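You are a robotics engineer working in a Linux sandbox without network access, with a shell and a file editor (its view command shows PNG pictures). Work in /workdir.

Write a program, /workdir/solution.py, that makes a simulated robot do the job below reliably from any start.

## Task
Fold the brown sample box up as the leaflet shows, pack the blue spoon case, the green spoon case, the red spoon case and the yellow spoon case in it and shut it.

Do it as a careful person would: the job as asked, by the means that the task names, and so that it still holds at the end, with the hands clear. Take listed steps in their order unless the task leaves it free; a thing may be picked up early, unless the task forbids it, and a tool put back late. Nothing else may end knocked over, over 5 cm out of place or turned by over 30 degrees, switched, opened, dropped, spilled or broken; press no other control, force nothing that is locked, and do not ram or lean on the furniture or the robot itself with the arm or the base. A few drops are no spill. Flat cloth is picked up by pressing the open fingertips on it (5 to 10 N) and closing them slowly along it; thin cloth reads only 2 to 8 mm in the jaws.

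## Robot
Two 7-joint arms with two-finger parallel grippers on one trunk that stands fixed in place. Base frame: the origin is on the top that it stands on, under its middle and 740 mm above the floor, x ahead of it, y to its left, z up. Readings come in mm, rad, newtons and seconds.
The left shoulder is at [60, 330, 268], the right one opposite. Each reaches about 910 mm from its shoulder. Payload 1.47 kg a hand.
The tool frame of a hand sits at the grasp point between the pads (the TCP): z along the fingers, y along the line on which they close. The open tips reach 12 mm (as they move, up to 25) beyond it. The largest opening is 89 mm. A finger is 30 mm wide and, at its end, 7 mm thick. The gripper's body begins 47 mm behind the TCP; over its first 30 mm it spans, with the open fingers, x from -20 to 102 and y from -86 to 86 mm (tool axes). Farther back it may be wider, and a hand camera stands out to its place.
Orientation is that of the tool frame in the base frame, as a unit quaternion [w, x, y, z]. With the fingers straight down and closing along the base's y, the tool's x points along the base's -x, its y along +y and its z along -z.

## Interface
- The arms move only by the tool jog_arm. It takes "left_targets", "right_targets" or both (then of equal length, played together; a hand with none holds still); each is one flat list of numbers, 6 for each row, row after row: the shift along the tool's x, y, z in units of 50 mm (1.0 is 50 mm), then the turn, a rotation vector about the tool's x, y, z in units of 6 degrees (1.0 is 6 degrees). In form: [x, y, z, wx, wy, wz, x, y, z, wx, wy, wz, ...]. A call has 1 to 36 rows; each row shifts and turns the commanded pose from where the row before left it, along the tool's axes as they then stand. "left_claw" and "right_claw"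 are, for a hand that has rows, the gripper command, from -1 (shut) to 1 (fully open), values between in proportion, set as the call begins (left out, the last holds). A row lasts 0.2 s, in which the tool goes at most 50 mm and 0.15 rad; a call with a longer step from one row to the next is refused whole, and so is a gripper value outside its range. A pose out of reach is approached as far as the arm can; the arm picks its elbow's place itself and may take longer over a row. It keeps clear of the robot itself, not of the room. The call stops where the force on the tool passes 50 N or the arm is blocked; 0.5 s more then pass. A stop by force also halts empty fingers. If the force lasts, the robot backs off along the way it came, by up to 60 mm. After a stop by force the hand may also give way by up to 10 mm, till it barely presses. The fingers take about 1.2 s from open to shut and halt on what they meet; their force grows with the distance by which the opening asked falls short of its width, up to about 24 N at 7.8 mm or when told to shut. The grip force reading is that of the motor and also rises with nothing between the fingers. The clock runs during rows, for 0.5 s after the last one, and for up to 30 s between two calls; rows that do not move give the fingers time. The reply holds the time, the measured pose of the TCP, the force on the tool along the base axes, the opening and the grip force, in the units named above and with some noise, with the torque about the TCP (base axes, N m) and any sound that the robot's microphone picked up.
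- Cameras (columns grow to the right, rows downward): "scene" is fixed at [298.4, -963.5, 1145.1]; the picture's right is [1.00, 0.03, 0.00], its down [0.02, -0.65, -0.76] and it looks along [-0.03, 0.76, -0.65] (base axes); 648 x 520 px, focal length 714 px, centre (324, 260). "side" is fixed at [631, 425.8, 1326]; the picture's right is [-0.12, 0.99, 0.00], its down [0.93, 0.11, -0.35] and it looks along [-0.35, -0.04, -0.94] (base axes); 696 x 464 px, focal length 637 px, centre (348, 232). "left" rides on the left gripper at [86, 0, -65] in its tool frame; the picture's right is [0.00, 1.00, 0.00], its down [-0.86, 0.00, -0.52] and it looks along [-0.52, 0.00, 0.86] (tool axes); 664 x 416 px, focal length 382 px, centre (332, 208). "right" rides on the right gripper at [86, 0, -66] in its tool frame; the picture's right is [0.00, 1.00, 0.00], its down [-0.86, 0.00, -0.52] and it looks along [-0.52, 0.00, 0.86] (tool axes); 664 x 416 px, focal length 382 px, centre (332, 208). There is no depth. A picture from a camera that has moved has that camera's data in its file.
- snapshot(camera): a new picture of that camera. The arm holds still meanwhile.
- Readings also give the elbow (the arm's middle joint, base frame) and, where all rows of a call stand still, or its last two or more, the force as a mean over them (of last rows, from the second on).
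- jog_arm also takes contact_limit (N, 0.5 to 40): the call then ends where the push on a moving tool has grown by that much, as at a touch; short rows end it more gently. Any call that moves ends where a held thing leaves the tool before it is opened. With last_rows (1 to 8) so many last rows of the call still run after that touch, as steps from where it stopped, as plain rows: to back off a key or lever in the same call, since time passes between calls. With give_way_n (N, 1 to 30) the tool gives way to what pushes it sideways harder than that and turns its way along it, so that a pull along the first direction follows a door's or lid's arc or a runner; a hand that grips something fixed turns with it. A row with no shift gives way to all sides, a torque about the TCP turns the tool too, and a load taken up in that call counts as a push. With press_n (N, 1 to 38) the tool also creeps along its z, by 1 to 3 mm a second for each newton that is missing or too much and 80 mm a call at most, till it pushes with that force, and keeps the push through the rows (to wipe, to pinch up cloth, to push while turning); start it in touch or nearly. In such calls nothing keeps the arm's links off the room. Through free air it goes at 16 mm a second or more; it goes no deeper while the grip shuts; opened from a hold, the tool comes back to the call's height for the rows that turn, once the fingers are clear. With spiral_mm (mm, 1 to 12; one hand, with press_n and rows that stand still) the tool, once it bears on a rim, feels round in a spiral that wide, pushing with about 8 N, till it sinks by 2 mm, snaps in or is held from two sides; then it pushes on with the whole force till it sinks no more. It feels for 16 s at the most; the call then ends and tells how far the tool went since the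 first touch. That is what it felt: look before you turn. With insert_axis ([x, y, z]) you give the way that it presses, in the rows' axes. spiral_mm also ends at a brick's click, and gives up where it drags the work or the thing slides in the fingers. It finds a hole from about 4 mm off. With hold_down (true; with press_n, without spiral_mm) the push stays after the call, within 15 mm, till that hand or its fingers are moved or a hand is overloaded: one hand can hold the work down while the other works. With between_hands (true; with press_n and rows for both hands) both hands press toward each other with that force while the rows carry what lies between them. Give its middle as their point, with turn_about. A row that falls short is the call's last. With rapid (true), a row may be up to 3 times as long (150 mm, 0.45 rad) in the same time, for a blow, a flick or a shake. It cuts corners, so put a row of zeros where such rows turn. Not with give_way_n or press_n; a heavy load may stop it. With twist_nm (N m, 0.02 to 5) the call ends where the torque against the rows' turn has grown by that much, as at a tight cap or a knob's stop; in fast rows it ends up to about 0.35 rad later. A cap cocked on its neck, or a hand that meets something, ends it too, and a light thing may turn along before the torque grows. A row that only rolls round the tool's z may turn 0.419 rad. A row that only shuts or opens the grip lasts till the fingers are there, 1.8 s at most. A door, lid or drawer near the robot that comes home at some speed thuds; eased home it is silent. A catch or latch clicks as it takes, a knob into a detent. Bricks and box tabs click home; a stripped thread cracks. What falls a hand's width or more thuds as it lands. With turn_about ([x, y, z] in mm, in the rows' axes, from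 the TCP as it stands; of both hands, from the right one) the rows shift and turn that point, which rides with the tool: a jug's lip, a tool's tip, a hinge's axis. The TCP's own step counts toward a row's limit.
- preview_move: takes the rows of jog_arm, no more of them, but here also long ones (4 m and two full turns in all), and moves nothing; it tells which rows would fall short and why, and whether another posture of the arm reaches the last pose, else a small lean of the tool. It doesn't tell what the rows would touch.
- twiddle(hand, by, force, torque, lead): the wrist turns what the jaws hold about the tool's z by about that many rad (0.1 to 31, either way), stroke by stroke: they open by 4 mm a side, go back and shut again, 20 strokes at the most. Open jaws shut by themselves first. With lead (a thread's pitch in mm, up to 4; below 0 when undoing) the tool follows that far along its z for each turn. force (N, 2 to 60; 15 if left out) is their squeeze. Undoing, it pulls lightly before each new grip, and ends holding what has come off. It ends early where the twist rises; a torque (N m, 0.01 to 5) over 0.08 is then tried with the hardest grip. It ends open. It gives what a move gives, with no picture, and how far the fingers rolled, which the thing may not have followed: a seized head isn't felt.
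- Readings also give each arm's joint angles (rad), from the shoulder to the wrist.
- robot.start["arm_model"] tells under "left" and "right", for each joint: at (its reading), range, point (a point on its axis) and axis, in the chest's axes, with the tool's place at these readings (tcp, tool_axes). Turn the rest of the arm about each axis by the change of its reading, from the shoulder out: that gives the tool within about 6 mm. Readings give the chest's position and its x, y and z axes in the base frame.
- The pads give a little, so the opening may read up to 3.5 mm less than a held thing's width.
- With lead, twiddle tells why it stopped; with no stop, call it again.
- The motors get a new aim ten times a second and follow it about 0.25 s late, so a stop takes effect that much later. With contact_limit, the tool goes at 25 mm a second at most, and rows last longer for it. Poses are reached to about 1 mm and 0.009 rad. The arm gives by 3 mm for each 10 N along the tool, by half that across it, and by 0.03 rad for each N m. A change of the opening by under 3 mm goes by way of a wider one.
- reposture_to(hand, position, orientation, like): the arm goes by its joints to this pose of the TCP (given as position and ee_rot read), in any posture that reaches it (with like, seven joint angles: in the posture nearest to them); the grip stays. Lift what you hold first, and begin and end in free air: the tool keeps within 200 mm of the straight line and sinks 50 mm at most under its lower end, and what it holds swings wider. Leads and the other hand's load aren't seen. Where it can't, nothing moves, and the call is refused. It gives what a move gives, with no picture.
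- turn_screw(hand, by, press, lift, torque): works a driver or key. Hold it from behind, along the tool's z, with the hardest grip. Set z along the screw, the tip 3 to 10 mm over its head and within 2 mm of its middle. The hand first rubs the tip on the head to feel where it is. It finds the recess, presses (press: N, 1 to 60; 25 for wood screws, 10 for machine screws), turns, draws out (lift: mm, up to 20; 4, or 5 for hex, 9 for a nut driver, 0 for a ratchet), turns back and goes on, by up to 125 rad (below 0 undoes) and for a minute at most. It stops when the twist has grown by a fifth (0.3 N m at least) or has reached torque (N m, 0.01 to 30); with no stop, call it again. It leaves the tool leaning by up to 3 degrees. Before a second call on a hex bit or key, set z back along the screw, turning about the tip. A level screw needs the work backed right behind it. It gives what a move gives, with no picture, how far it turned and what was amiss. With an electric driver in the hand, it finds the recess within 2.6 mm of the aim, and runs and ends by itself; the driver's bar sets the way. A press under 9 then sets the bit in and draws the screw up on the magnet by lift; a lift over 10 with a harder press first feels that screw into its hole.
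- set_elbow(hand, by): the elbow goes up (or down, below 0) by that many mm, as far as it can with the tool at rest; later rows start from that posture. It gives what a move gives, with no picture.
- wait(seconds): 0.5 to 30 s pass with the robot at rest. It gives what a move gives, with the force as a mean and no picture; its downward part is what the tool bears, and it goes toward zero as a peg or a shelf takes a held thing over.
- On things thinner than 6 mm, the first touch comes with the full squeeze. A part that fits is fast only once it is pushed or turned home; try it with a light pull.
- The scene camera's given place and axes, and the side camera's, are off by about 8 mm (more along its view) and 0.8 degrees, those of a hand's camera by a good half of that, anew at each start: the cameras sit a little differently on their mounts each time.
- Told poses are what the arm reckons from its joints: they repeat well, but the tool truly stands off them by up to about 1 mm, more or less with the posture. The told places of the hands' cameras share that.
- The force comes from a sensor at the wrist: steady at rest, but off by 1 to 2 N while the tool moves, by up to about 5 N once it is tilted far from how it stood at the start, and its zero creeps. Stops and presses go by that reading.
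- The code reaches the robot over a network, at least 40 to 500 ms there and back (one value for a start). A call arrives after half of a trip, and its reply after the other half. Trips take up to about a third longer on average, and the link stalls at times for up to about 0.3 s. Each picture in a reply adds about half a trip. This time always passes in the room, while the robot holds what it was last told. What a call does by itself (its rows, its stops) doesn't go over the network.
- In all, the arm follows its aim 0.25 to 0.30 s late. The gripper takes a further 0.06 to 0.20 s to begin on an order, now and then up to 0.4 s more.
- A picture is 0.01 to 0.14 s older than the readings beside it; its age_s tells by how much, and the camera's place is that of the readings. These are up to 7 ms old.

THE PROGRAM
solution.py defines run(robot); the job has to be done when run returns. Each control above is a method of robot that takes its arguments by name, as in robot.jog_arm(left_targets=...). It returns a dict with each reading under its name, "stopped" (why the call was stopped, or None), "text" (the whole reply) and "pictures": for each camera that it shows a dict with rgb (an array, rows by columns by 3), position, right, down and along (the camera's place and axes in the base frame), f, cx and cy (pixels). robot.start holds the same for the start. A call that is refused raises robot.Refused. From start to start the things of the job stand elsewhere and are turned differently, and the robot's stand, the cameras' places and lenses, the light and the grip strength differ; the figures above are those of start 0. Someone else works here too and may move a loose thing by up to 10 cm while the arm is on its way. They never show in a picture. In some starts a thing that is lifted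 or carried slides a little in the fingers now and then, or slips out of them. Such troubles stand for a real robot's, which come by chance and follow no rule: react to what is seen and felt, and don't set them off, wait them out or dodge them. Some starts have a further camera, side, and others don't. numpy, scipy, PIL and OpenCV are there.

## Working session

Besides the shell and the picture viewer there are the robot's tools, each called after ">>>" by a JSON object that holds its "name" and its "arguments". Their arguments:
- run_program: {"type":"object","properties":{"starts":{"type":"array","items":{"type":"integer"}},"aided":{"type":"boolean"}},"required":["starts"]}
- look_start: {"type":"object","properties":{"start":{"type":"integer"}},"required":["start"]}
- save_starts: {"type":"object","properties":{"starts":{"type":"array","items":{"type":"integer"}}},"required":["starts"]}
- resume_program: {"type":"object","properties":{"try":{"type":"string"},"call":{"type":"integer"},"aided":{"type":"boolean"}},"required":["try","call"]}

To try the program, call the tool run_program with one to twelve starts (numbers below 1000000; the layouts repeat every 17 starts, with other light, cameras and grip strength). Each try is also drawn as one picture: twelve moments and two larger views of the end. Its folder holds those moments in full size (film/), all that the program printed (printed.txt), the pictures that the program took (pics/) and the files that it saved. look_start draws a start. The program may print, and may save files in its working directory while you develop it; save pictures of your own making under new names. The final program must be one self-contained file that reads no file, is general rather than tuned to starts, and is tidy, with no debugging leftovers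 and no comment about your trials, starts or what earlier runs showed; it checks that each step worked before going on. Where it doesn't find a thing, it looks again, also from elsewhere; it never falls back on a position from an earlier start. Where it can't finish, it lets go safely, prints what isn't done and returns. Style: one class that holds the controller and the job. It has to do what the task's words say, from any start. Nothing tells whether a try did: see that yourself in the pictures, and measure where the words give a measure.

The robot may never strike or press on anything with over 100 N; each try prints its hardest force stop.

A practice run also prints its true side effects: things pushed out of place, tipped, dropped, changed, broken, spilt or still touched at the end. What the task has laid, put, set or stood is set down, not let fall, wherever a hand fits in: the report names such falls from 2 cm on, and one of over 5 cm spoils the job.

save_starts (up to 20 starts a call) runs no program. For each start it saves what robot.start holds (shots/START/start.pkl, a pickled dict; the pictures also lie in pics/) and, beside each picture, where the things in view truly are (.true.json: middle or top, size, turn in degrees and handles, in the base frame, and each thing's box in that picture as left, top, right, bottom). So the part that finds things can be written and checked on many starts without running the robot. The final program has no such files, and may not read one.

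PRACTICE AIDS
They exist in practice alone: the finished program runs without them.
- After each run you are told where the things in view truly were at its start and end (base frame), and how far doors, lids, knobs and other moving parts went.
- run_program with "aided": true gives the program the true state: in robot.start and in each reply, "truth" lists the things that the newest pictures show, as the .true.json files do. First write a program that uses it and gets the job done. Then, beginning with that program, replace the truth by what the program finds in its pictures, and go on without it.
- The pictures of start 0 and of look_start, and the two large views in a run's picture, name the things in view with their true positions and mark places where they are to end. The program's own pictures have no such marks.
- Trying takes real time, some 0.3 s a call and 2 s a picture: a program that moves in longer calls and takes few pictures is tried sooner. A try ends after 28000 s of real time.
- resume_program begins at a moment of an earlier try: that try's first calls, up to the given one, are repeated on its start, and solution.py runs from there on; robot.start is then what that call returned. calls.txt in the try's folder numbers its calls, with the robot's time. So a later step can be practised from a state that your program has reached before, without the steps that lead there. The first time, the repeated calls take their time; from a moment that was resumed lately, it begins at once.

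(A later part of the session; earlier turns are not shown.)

```bash
cd /workdir; for f in e17 e19 e20 e22 e23; do echo "## $f"; cat dev/$f.py; done
```

```text
## e17
def run(robot):
    b=B(robot); truth(b,('scene','left','right'))
    X=[1,0,0]; Y=[0,1,0]
    b.holder='left'; unhold(b)
    transit(b,'right',np.array([300,-280,170.]),frame(D,[1,0,0]),say=False)
    T=truth(b,('scene',)); h='left'
    for n,(u,v) in zip(('blue','green','red','yellow'),((-27,-38),(-27,38),(21,-38),(21,38))):
        c=T[n+' spoon case']; R=frame(D,[-cd(c['yaw']),-sd(c['yaw']),0]); p=np.array([*c['centre'][:2],35.])
        transit(b,h,p+[0,0,40],R,high=110,claw=cl(56),say=False)
        b.go(h,[(p,R)],step=20,still=3,say=False); f0=b.last['left_mean force']
        b.claw(h,-1,1); b.rel(h,[0,0,70],still=4,say=False); print('weight',np.array(b.last['left_mean force'])-f0, b.last['left_mean force'],f0)
        p,R=b.tip((u,v,10.5),D,[0,-1,0])
        transit(b,h,p+[0,0,12],R,high=105,say=False); b.go(h,[(p,R)],step=4)
        b.claw(h,cl(42),2); b.rel(h,[0,0,70],say=False)
    truth(b,('scene','left'))
    Z=[-sd(0),0,-cd(0)]
    b.go(h,[b.tip((63.5,0,75),D,[0,-1,0])],claw=cl(22),say=False)
    b.go(h,[b.tip((63.5,0,14),D,[0,-1,0])],step=15); b.claw(h,-1,1); b.holder='left'
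    h='right'
    def P(a,lam,d=14):
        r=np.array([-cd(a),0,sd(a)]); n=np.array([sd(lam),0,cd(lam)])
        return b.tip(np.array([-66.5,0,1.5])+169.5*r+d*n,-n,[0,-1,0])
    transit(b,h,*P(0,-3,50),claw=cl(24),high=110,say=False)
    b.go(h,[P(0,-3)],step=15); b.claw(h,-1,1)
    for A in ((5,10,15),(20,25,30),(35,40,45)):
        b.go(h,[P(a,a*.8-3) for a in A],step=10); truth(b,(h,'left'),'raise')
    b.go(h,[P(a,a*.8-3) for a in (40,30,22)],step=10); truth(b,(h,'left'),'lower')
    b.claw(h,cl(30),1); b.go(h,[P(22,15,70)]); truth(b,(h,'left','scene'),'free')
## e19
def lidstate(b,cams,tag):
    T=truth(b,cams,tag); t=T.get('brown sample box lid')
    if not t: return None
    c=b.Rb.T@(np.array(t['centre'])-b.O); L=t['now']
    bw=np.degrees(np.arctan2(c[2]-1.5,-(c[0]+66.5))-np.arctan2(61*sd(L),47+61*cd(L)))
    e=np.array([-66.5-47*cd(bw)-122.5*cd(bw+L),1.5+47*sd(bw)+122.5*sd(bw+L)])
    print('     BW %.0f LID %.0f end'%(bw,L),e); return bw,L,e
def run(robot):
    b=B(robot); h='right'; b.holder='left'
    bw,L,e=lidstate(b,('scene','left'),'start')
    a0=np.degrees(np.arctan2(e[1],-e[0]-66.5))
    def Q(a,lam,R=166,m=20):
        c=np.array([-66.5,0,1.5])+R*np.array([-cd(a),0,sd(a)]); z=np.array([sd(lam),0,-cd(lam)]); n=np.array([cd(lam),0,sd(lam)])
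        return b.tip(c+z*m-n*12,z,[0,-1,0])
    b.go(h,[Q(a0+20,10,215),Q(a0,30,200,25),Q(a0-1,30,172,25)],claw=-1); lidstate(b,(h,'left'),'at')
    for A in ((20,25,30,35,40),(45,50,55,60),(65,70,75,80),(85,90,95)):
        b.go(h,[Q(a,30-max(0,a-50)/2,169-a/12,25) for a in A],step=10); lidstate(b,(h,'left'),'push')
    b.go(h,[Q(a,30-max(0,a-50)/2,172-a/12,25) for a in (80,65,50,40)]); lidstate(b,(h,'left','scene'),'back')
    b.holder=None; b.claw('left',cl(24),2); b.rel('left',[0,0,60],say=False)
    Z=[-sd(30),0,-cd(30)]
    b.go('left',[b.tip((90,0,70),Z,[0,-1,0]),b.tip((75.5,0,28),Z,[0,-1,0])],claw=-1,step=15)
    for A in ((45,50,55,60),(65,70,75,80),(85,90,95)):
        b.go(h,[Q(a,30-max(0,a-50)/2,169-a/12,25) for a in A],step=10); lidstate(b,(h,'left'),'push')
    Z=[sd(8),0,-cd(8)]
    for A in ((110,120),(130,140),(150,155),(160,165),(170,175),(178,180)):
        b.go(h,[b.tip((-66.5-90*cd(a)-5*sd(a),0,48.5+90*sd(a)-2*cd(a)),Z,[0,-1,0]) for a in A],step=6); lidstate(b,(h,'left','scene'),'shut')
        if b.F(h)[2]>12: break
    print(b.last['text'][:200])
## e20
def lidstate(b,cams,tag):
    T=truth(b,cams,tag); t=T.get('brown sample box lid')
    if not t: return None
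    c=b.Rb.T@(np.array(t['centre'])-b.O); L=t['now']
    bw=np.degrees(np.arctan2(c[2]-1.5,-(c[0]+66.5))-np.arctan2(61*sd(L),47+61*cd(L)))
    e=np.array([-66.5-47*cd(bw)-122.5*cd(bw+L),1.5+47*sd(bw)+122.5*sd(bw+L)])
    print('     BW %.0f LID %.0f end'%(bw,L),e); return bw,L,e
def must(b,h):
    if b.last['stopped'] or np.linalg.norm(b.pose(h)[0]-b.cmd[h][0])>6: raise SystemError('short')
def carry(b,h,O1,y1,f):
    O0=b.O.copy(); y0=b.T['brown sample box']['yaw']%360; W=[]
    for t in np.linspace(0,1,8)[1:]:
        b.O=O0+(np.array(O1)-O0)*t; b.Rb=rot([0,0,1],y0+(y1-y0)*t-90); W.append(f())
    b.go(h,W); must(b,h)
def Q(b,t,lid=None,lam=20,r=95):
    lid=t if lid is None else lid
    C=np.array([-66.5-47*cd(t),0,1.5+47*sd(t)]); d=np.array([-cd(t+lid),0,sd(t+lid)]); o=np.array([-sd(t+lid),0,-cd(t+lid)])
    z=np.array([sd(lam),0,-cd(lam)]); n=np.array([cd(lam),0,sd(lam)])
    w=np.clip((t+lid-70)/30,0,1)
    return b.tip((1-w)*(C+122.5*d+z*27-n*12)+w*(C+r*d+1.5*o-6.5*n*(1 if t+lid<150 else 1)),z,[0,-1,0])
def run(robot):
    b=B(robot); h='right'
    lidstate(b,('scene','left'),'start')
    b.go(h,[(np.array([370,-290,170.]),b.Rb@frame(D,[0,-1,0]))],say=False)
    carry(b,'left',[272,-15,0],197,lambda:b.tip((63.5,0,15),D,[0,-1,0]))
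    b.claw('left',cl(24),2); b.rel('left',[20,0,70],say=False) if False else b.rel('left',[0,0,60],say=False)
    lidstate(b,('scene','left'),'moved')
    Z=[-sd(22),0,-cd(22)]
    transit(b,'left',*b.tip((100,0,70),Z,[1,0,0],L=15),claw=cl(80),high=110); must(b,'left')
    b.go('left',[b.tip((95,0,28),Z,[1,0,0],L=15),b.tip((83,0,28),Z,[1,0,0],L=15)],step=10); must(b,'left')
    b.go(h,[Q(b,15),Q(b,23)]); must(b,h)
    for A in ((27,31,35,40),(45,50,55),(60,64,68)):
        b.go(h,[Q(b,a) for a in A],step=10); must(b,h); lidstate(b,(h,'left'),'push')
    for A in ((70,76),(72,82),(73,87),(75,89),(77,90),(80,90),(84,90)):
        b.go(h,[Q(b,*A)],step=3); must(b,h); lidstate(b,(h,'left'),'shut')
        if b.F(h)[2]>8: break
    lidstate(b,('scene',),'end')
## e22
def lidstate(b,cams,tag):
    T=truth(b,cams,tag); t=T.get('brown sample box lid')
    if not t: return None
    c=b.Rb.T@(np.array(t['centre'])-b.O); L=t['now']
    bw=np.degrees(np.arctan2(c[2]-1.5,-(c[0]+66.5))-np.arctan2(61*sd(L),47+61*cd(L)))
    e=np.array([-66.5-47*cd(bw)-122.5*cd(bw+L),1.5+47*sd(bw)+122.5*sd(bw+L)])
    print('     BW %.0f LID %.0f end'%(bw,L),e); return bw,L,e
def must(b,h):
    if b.last['stopped'] or np.linalg.norm(b.pose(h)[0]-b.cmd[h][0])>6: raise SystemError('short')
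def carry(b,h,O1,y1,f):
    O0=b.O.copy(); y0=b.T['brown sample box']['yaw']%360; W=[]
    for t in np.linspace(0,1,8)[1:]:
        b.O=O0+(np.array(O1)-O0)*t; b.Rb=rot([0,0,1],y0+(y1-y0)*t-90); W.append(f())
    b.go(h,W); must(b,h)
def Q(b,t,lid=None,lam=30,r=80,g=84):
    lid=t if lid is None else lid
    C=np.array([-66.5-47*cd(t),0,1.5+47*sd(t)]); d=np.array([-cd(t+lid),0,sd(t+lid)]); o=np.array([-sd(t+lid),0,-cd(t+lid)])
    z=np.array([sd(lam),0,-cd(lam)]); n=np.array([cd(lam),0,sd(lam)])
    w=np.clip((t+lid-60)/50,0,1)
    return b.tip((1-w)*(C+122.5*d+z*27-n*12)+w*(C+(r+6)*d+1.5*o-6.5*n),z,[0,-1,0],L=tipz(g),dy=-g/2)
def E(b,lid,u=3.5,lam=30,g=84):
    return b.tip((u,0,48.5+((u+66.5)*cd(lid)+1.5)/sd(lid)),[sd(lam),0,-cd(lam)],[0,-1,0],L=tipz(g),dy=-g/2)
def run(robot):
    b=B(robot); h='right'
    lidstate(b,('scene','left'),'start')
    b.go(h,[Q(b,15),Q(b,23)],claw=cl(84)); must(b,h)
    for A in ((27,31,35,40),(45,50,55),(60,64,68)):
        b.go(h,[Q(b,a) for a in A],step=10); must(b,h); lidstate(b,(h,'left'),'push')
    b.go(h,[E(b,55,-15),E(b,62,-5),E(b,68)],step=5); must(b,h); lidstate(b,(h,'left'),'ready')
    Z=[-sd(22),0,-cd(22)]
    def C(u,z): return b.tip((u,0,z),Z,[1,0,0],L=tipz(80),dx=-15)
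    b.go('left',[C(78,35),C(78,68)],step=10); must(b,'left'); lidstate(b,('left','right'),'up')
    for u in (60,53):
        b.go('left',[C(u,68)],step=3); must(b,'left'); print(b.Rb.T@b.F('right')); lidstate(b,('left','right'),'flap')
    for a in (72,76):
        b.go(h,[E(b,a)],step=1.5); lidstate(b,('left','right'),'down')
        if b.F(h)[2]>12: return
    b.go('left',[C(80,72),C(90,85)],step=8); lidstate(b,('left','right'),'away')
    for a in (80,84,87,89,90,91,92):
        b.go(h,[E(b,a)],step=1.5); lidstate(b,('left',),'down')
        if 'click' in b.last['text'] or 'sound' in b.last['text']: print(b.last['text'][-400:])
        if b.F(h)[2]>12: break
    b.rel(h,[-2,0,10],step=2); lidstate(b,('left','right'),'up')
    b.rel(h,[-20,0,50],step=6); lidstate(b,('left','right','scene'),'free')
    b.last=robot.wait(seconds=5); lidstate(b,('left','right','scene'),'free')
## e23
def lidstate(b,cams,tag):
    T=truth(b,cams,tag); t=T.get('brown sample box lid')
    if not t: return None
    c=b.Rb.T@(np.array(t['centre'])-b.O); L=t['now']
    bw=np.degrees(np.arctan2(c[2]-1.5,-(c[0]+66.5))-np.arctan2(61*sd(L),47+61*cd(L)))
    e=np.array([-66.5-47*cd(bw)-122.5*cd(bw+L),1.5+47*sd(bw)+122.5*sd(bw+L)])
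    print('     BW %.0f LID %.0f end'%(bw,L),e); return bw,L,e
def must(b,h):
    if b.last['stopped'] or np.linalg.norm(b.pose(h)[0]-b.cmd[h][0])>6: raise SystemError('short')
def carry(b,h,O1,y1,f):
    O0=b.O.copy(); y0=b.T['brown sample box']['yaw']%360; W=[]
    for t in np.linspace(0,1,8)[1:]:
        b.O=O0+(np.array(O1)-O0)*t; b.Rb=rot([0,0,1],y0+(y1-y0)*t-90); W.append(f())
    b.go(h,W); must(b,h)
def Q(b,t,lid=None,lam=30,r=80,g=84):
    lid=t if lid is None else lid
    C=np.array([-66.5-47*cd(t),0,1.5+47*sd(t)]); d=np.array([-cd(t+lid),0,sd(t+lid)]); o=np.array([-sd(t+lid),0,-cd(t+lid)])
    z=np.array([sd(lam),0,-cd(lam)]); n=np.array([cd(lam),0,sd(lam)])
    w=np.clip((t+lid-60)/50,0,1)
    return b.tip((1-w)*(C+122.5*d+z*27-n*12)+w*(C+(r+6)*d+1.5*o-6.5*n),z,[0,-1,0],L=tipz(g),dy=-g/2)
def E(b,lid,u=3.5,lam=30,g=84):
    return b.tip((u,0,48.5+((u+66.5)*cd(lid)+1.5)/sd(lid)),[sd(lam),0,-cd(lam)],[0,-1,0],L=tipz(g),dy=-g/2)
def run(robot):
    b=B(robot); h='right'
    lidstate(b,('scene','left'),'start')
    for i in range(8):
        b.rel(h,[0,0,-1],step=.5); lidstate(b,('left',),'down')
        print([l for l in b.last['text'].split('\n') if not l.startswith(('left','right','chest','time','stops'))])
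        if b.F(h)[2]>15: break
    b.last=robot.wait(seconds=5)
    b.rel(h,[-2,0,15],step=2); lidstate(b,('left','right'),'up')
    b.rel(h,[-10,0,20],step=6); lidstate(b,('left','right','scene'),'free')
```

```bash
cd /workdir; cat dev/e12.py; grep -l "drag" runs/*/printed.txt | head; for f in $(grep -l "drag" runs/*/printed.txt | head -1); do head -c 2500 $f; done; grep -n "click\|sound" runs/*/printed.txt | head -5 | cut -c1-400
```

```text
def run(robot):
    b=B(robot); truth(b,('scene','left','right'))
    X=[1,0,0]; Y=[0,1,0]
    b.holder='right'; rehold(b,'right')
    ear(b,'left',-1,1,X,165)
    unhold(b)
    b.go('right',[b.tip((0,-120,75),D,X)],say=False)
    b.go('left',[b.tip((10,50,75),[0,-sd(15),-cd(15)],X),b.tip((10,50,12),[0,-sd(15),-cd(15)],X)],say=False)
    hold(b,'left',16)
    ear(b,'right',1,-1,X,165)
    ear(b,'right',-1,-1,X,165)
    unhold(b)
    b.go('left',[b.tip((100,100,90),D,X)],say=False)
    Z=unit([.15,.2,-1])
    b.go('right',[b.tip((-25,-20,75),Z,X),b.tip((-25,-20,12),Z,X)],say=False)
    hold(b,'right',22)
    truth(b,('scene','left','right'))
    b.rel('right',[-50,0,0],step=5); truth(b,('scene','left','right'),'drag')
    unhold(b)
    b.go('right',[b.tip((-25,-20,75),Z,X),b.tip((-25,-20,12),Z,X)],say=False)
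    hold(b,'right',25)
    H=Hinge(b,(66.5,0),(1,0),99,Y)
    transit(b,'left',*H.at(120,70),say=False,high=100)
    for N in (11,8,14):
        lift(b,'left',H,N,40,steps=(5,6,7,8))
        if ang(b,'front wall')+ang(b,'wall top')>5: break
    truth(b,('scene','left','right'))
runs/024_start10/printed.txt
  T  [244.0, -2.0, 2.0] 112.0 tilt 0 LS=82 RFE=79 LFE=-33 RS=82 LBE=-34 RBE=-37
hold [25.6] [-2.3 -4.  25.6]
l [-32.6  66.   40.8] err [0.5 0.2 0.5] F [ 0.2 -0.5  0.6] gap 0.0 H25 
  T held [244.0, -2.0, 2.0] 112.0 tilt 0 RBE=157 RS=78 LS=82 LFE=-33 RFE=79 LBE=-34
  T free [244.0, -2.0, 2.0] 112.0 tilt 0 LS=82 RBE=82 LFE=-33 RS=77 RFE=79 LBE=-34
hold [-0.1  3.4  6.9 10.3 14.1] [-2.2  3.8 14.1]
r [ 32.7 -65.4  40.2] err [-0.4  0.4 -0.1] F [0.3 0.4 0.3] gap 0.0 H14 
  T held [241.0, -2.0, 2.0] 112.0 tilt 0 LFE=157 RS=77 LS=81 RFE=79 RBE=82 LBE=-34
  T free [241.0, -2.0, 2.0] 112.0 tilt 0 RS=77 RFE=79 LFE=82 RBE=82 LS=81 LBE=-34
r [-33.4 -65.9  40.2] err [-0.3 -0.1 -0.1] F [-0.3  0.4  0.4] gap 0.0 H13 
  T held [242.0, -3.0, 2.0] 112.0 tilt 0 LBE=154 RS=77 LS=76 RFE=79 RBE=82 LFE=82
  T free [242.0, -3.0, 2.0] 112.0 tilt 0 RS=77 RFE=79 LBE=81 RBE=82 LS=76 LFE=82
hold [ 2.   6.5 10.1 10.  13.7 15.9 15.7 18.9 18.8 22.5] [-4.5 -2.  22.5]
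  T  [241.0, -2.0, 1.0] 112.0 tilt 0 LBE=81 LS=76 RFE=79 RBE=82 LFE=82 RS=77
r [-72.9 -23.7  28.2] err [5.1 2.3 6.2] F [ 5.5 -1.4 19.7] gap 0.0 H0 
  T drag [206.0, -15.0, 1.0] 111.0 tilt 0 LBE=80 LS=76 RBE=81 LFE=81 RFE=79 RS=77
hold [ 1.6  4.  11.3 11.4 11.5 15.5 15.8 20.3 20.1 23.9] [-3.9 -3.7 23.9]
pre [ 1.6  0.4  0.6  4.6  7.   9.1  8.9 10.3] [167.1  -0.3  25.4] 0.3
lift [9.3 1.  9.2 1.5 9.3 2.  7.3 2.2]
  T held [202.0, -18.0, 1.0] 111.0 tilt 0 IW=13 LBE=80 WT=14 LS=76 FW=14 LFE=81 RBE=81 RFE=78 RS=77
  T  [202.0, -18.0, 1.0] 111.0 tilt 0 IW=-1 LBE=80 LS=76 WT=-1 LFE=81 FW=1 RBE=81 RS=77 RFE=78
pre [1.5 2.5 5.3 6.5 6.6] [172.2  -0.4  24.2] 1.5
lift [8.1 0.7 6.9 1.  6.3 1.1 0.8 0.4]
  T held [202.0, -18.0, 1.0] 111.0 tilt 0 LBE=80 LS=76 FW=1 LFE=81 RBE=81 RFE=78 RS=77
  T  [202.0, -18.0, 1.0] 111.0 tilt 0 LBE=80 LS=76 LFE=81 FW=1 RBE=81 RS=77 RFE=78
pre [ 1.4  2.2  6.1  9.5 11.2 12.6] [170.9  -0.1  25.9] 0.6
lift [12.5  1.6 11.1  2.3 10.6  2.8  8.2  3.7]
  T held [202.0, -18.0, 1.0] 111.0 tilt 0 IW=14 LBE=80 WT=22 LS=76 FW=10 LFE=81 RBE=81 RFE=78 RS=77
  T  [202.0, -18.0, 1.0] 111.0 tilt 0 IW=-1 LBE=80 LS=76 WT=5 LFE=81 RBE=81 RS=77 RFE=78
  T  [202.0, -18.0, 1.0] 111.0 tilt 0 IW=-1 LBE=80 LS=76 WT=5 LFE=81 RBE=81 RS=77 RFE=78
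```

```bash
cd /workdir; f=$(grep -l "T pinch" runs/*/printed.txt | sed -n 2p); echo $f; grep -v "^left\|^right\|^chest\|^$" $f | cut -c1-150 | sed -n 2,60p | sed 's/\[[0-9., -]*\] [0-9.-]* tilt//' | head -48; f=$(grep -l "T raise" runs/*/printed.txt | tail -1); echo $f; grep -B3 -A8 "T raise" $f | cut -c1-130 | head -12;  grep -rh -i "click" runs/02[5-9]*/printed.txt runs/03*/printed.txt | head -3 | cut -c1-200
```

```text
runs/027_start10/printed.txt
hold [ 1.6  6.5 12.5 12.3 19.4] [-4.4 -6.2 19.4]
pre [ 1.9  4.5  7.5  9.  10.4 10.4 10.9] [171.5  15.7  24.5] 0.3
lift [12.3  0.8 11.6  2.3 12.4  4.   7.8  3.1]
  T held  0 LBE=78 IW=15 LS=76 WT=39 RFE=78 LFE=81 RBE=81 RS=77
  T   0 LBE=78 LS=76 IW=1 WT=14 LFE=81 FW=1 RBE=81 RFE=78 RS=77
l [138.   14.8  87.2] err [-0.  -0.2  0. ] F [0.7 0.2 0.7] gap 0.0 H17 
  T held  0 LBE=78 LS=76 IW=2 WT=15 FW=6 RFE=78 LFE=81 RBE=81 RS=77
l [110.3  45.1  54.3] err [0.3 0.1 0. ] F [0.4 0.2 0.6] gap 0.0 H16 
  T held  0 LBE=78 RFE=78 LS=76 WT=15 IW=2 FW=6 LFE=81 RBE=81 RS=77
l [74.8 44.5 62.3] err [-0.2 -0.5  0. ] F [0.7 0.1 0.5] gap 0.0 H15 
  T held  0 LBE=78 RFE=93 LS=76 FW=6 WT=15 IW=2 RS=77 LFE=81 RBE=81
l [ 74.2  44.5 102.1] err [ 0.2 -0.5 -0.2] F [0.4 0.1 0.7] gap 0.0 H17 
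  T held  0 LBE=78 LS=76 RFE=79 LFE=81 FW=6 WT=15 IW=2 RS=77 RBE=81
l [39.  44.5 83.6] err [ 0.  -0.5 -0.5] F [ 0.4 -0.   0.5] gap 0.0 H16 
  T held  0 LBE=78 LS=76 RFE=79 RS=77 FW=6 LFE=81 WT=15 RBE=81 IW=2
l [50.7 44.6 80.5] err [ 0.7 -0.4  0.2] F [0.1 0.2 0.4] gap 40.0 H16 
  T open  0 LBE=78 RFE=79 LS=76 RS=77 FW=6 LFE=81 WT=15 IW=2 RBE=81
l [50.3 44.8 48.2] err [ 0.3 -0.2 -0.1] F [0.3 0.2 0.6] gap 40.8 H11 
  T down  0 RFE=81 LBE=78 LS=76 FW=6 RS=85 WT=15 IW=2 LFE=81 RBE=81
l [63.5 44.  45.8] err [-0.  -1.   1.5] F [ 0.2 -1.1  3.3] gap 2.8 H0 
joint angles: [0.969, -0.637, 0.325, 3.035, 0.021, 0.546, 2.389]
stops so far: 1, the hardest at 52 N
  T pinch  0 RFE=90 FW=6 LBE=78 WT=15 RS=84 IW=2 LS=76 LFE=81 RBE=81
l [64.1 43.6 44.3] err [ 0.1 -0.1 -0. ] F [0.4 0.1 0.6] gap 30.0 H0 
l [ 64.   43.5 104.6] err [ 0.  -0.2  0.3] F [0.2 0.6 0.8] gap 30.0 H0 
  T free  0 LBE=78 RFE=79 LS=76 FW=6 RS=84 WT=15 IW=2 LFE=81 RBE=81
runs/033_start10/printed.txt
r [-238.6   -0.4   40.1] err [-0.6 -0.4  0.4] F [-0.2 -0.4  0.3] gap 24.0 H1 
r [-238.6   -0.3   40.1] err [-0.6 -0.3  0.4] F [-0.1 -0.2  0.3] gap 2.8 H1 
r [-224.9    0.    83.5] err [-0.7  0.   0.3] F [ 0.4 -0.5 -0.7] gap 2.8 H1 
  T raise [225.0, 96.0, 2.0] -169.0 tilt 0 WT=81 IW=100 FW=90 FL=83 LID=7 LW=86 RW=86 RS=89 LS=89 RBE=81
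r [-200.2   -0.3  121.7] err [-0.7 -0.3 -0.3] F [-2.  -0.7  0.1] gap 2.8 H1 
  T raise [225.0, 97.0, 3.0] -169.0 tilt 1 WT=81 IW=100 FW=90 FL=79 LID=12 LW=86 RS=89 LS=89 RW=86 RBE=81
r [-165.8   -0.8  153.3] err [-0.3 -0.8 -0.2] F [-0.6 -0.7 -0.9] gap 2.8 H1 
  T raise [225.0, 96.0, 3.0] -169.0 tilt 1 WT=81 IW=100 FW=90 FL=72 LID=26 RS=89 LS=89 LW=86 RW=86 RBE=81
r [-214.2   -0.   102.6] err [-0.2 -0.   0.5] F [ 0.7 -0.6 -0.6] gap 2.8 H1 
  T lower [225.0, 96.0, 2.0] -169.0 tilt 0 WT=81 IW=100 FW=90 FL=79 LID=13 LW=86 RS=89 LS=89 RW=86 RBE=81
r [-214.3   -0.   102.3] err [-0.3 -0.   0.2] F [ 0.2 -0.4  0.2] gap 30.0 H1 
r [-200.1   -0.4  156.2] err [-0.8 -0.4  0.1] F [-0.1 -0.3 -0.3] gap 30.0 H1 
```

```bash
cd /workdir; grep -v "^left\|^right\|^chest\|^$" runs/028_start10/printed.txt | cut -c1-150 | sed 's/\[[0-9., -]*\] [0-9.-]* tilt//; s/ err \[[^]]*\]//; s/[LR][BF]E=[0-9]* \?//g; s/[LR]S=[0-9]* \?//g' | paste - - | sed -n 3,26p | cut -c1-170; head -c 900 runs/029_start10/printed.txt; tail -3 runs/033_start10/printed.txt | cut -c1-140; grep -h "BW" runs/03[45]_start10/printed.txt | head -4; grep -rhi "click" runs/*/printed.txt | head -3 | cut -c1-200
```

```text
pre [6.5 2.4 3.3 3.3 3.4 3.6 3.4 3.6] [151.5  13.5  26.8] 7.4	lift [ 0.4 -0.4]
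  T held  0 	  T   0 
  T  [202.0, -18.0, 1.0] 111.0 tilt 0 LBE=80 LS=76 LFE=81 RBE=81 RFE=78 RS=77
hold [ 1.1  7.  13.1 12.7 13.8 21. ] [-6.5 -4.8 21. ]
pre [ 1.8  4.5  7.7  9.1 10.3 10.6] [172.1  15.1  24.7] 0.6
lift [11.1  0.5 11.7  2.2 12.2  3.9  8.2  3.3]
  T held [202.0, -16.0, 1.0] 111.0 tilt 0 LBE=81 IW=15 LS=77 WT=39 FW=1 LFE=81 RFE=78 RBE=81 RS=77
  T  [202.0, -16.0, 2.0] 111.0 tilt 0 LBE=81 LS=77 IW=-1 WT=14 LFE=81 FW=1 RBE=81 RFE=78 RS=77
l [149.9  29.3  26.3] err [ 0.9 -0.7  0.5] F [0.5 0.1 0.9] gap 60.4 H18 
l [119.6  28.5  34.2] err [ 3.6 -1.5  1.9] F [6.1 0.1 2.8] gap 61.6 H20 
  T in [201.0, -15.0, 1.0] 112.0 tilt 0 IW=10 WT=36 LBE=81 FW=2 LS=77 RFE=78 LFE=81 RBE=81 RS=77
l [115.4  29.4  38.1] err [-0.6 -0.6 -0.2] F [-2.1 -0.6  1.6] gap 2.8 H17 
  T pinch [201.0, -15.0, 2.0] 112.0 tilt 0 IW=14 WT=66 LBE=81 FW=9 LS=77 RFE=78 LFE=81 RBE=81 RS=77
l [109.3  30.   60.2] err [-0.3  0.  -1.6] F [-1.  T push [225.0, 97.0, 2.0] -169.0 tilt 0 WT=81 IW=100 FW=90 FL=90 RFE=90 LID=53 RS=89 LS=89 RW=86 LW=86
r [-108.5    2.1  166.9] err [-0.1  2.1 -1.1] F [-1.5 -0.1  0.1] gap 31.6 H1 
  T push [225.0, 97.0, 2.0] -169.0 tilt 0 WT=81 IW=100 FW=90 FL=88 LID=65 RS=89 LS=89 RW=86 LW=86 RBE=81
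     BW 7 LID 8 end [-231.4   39. ]
     BW 7 LID 8 end [-231.5   38.8]
  T push [225.0, 96.0, 2.0] -169.0 tilt 1 WT=81 IW=100 FW=90 FL=80 LID=23 LW=86 RW=86 RS=89 LS=89 BW=24
     BW 25 LID 23 end [-190.7  112.9]
```

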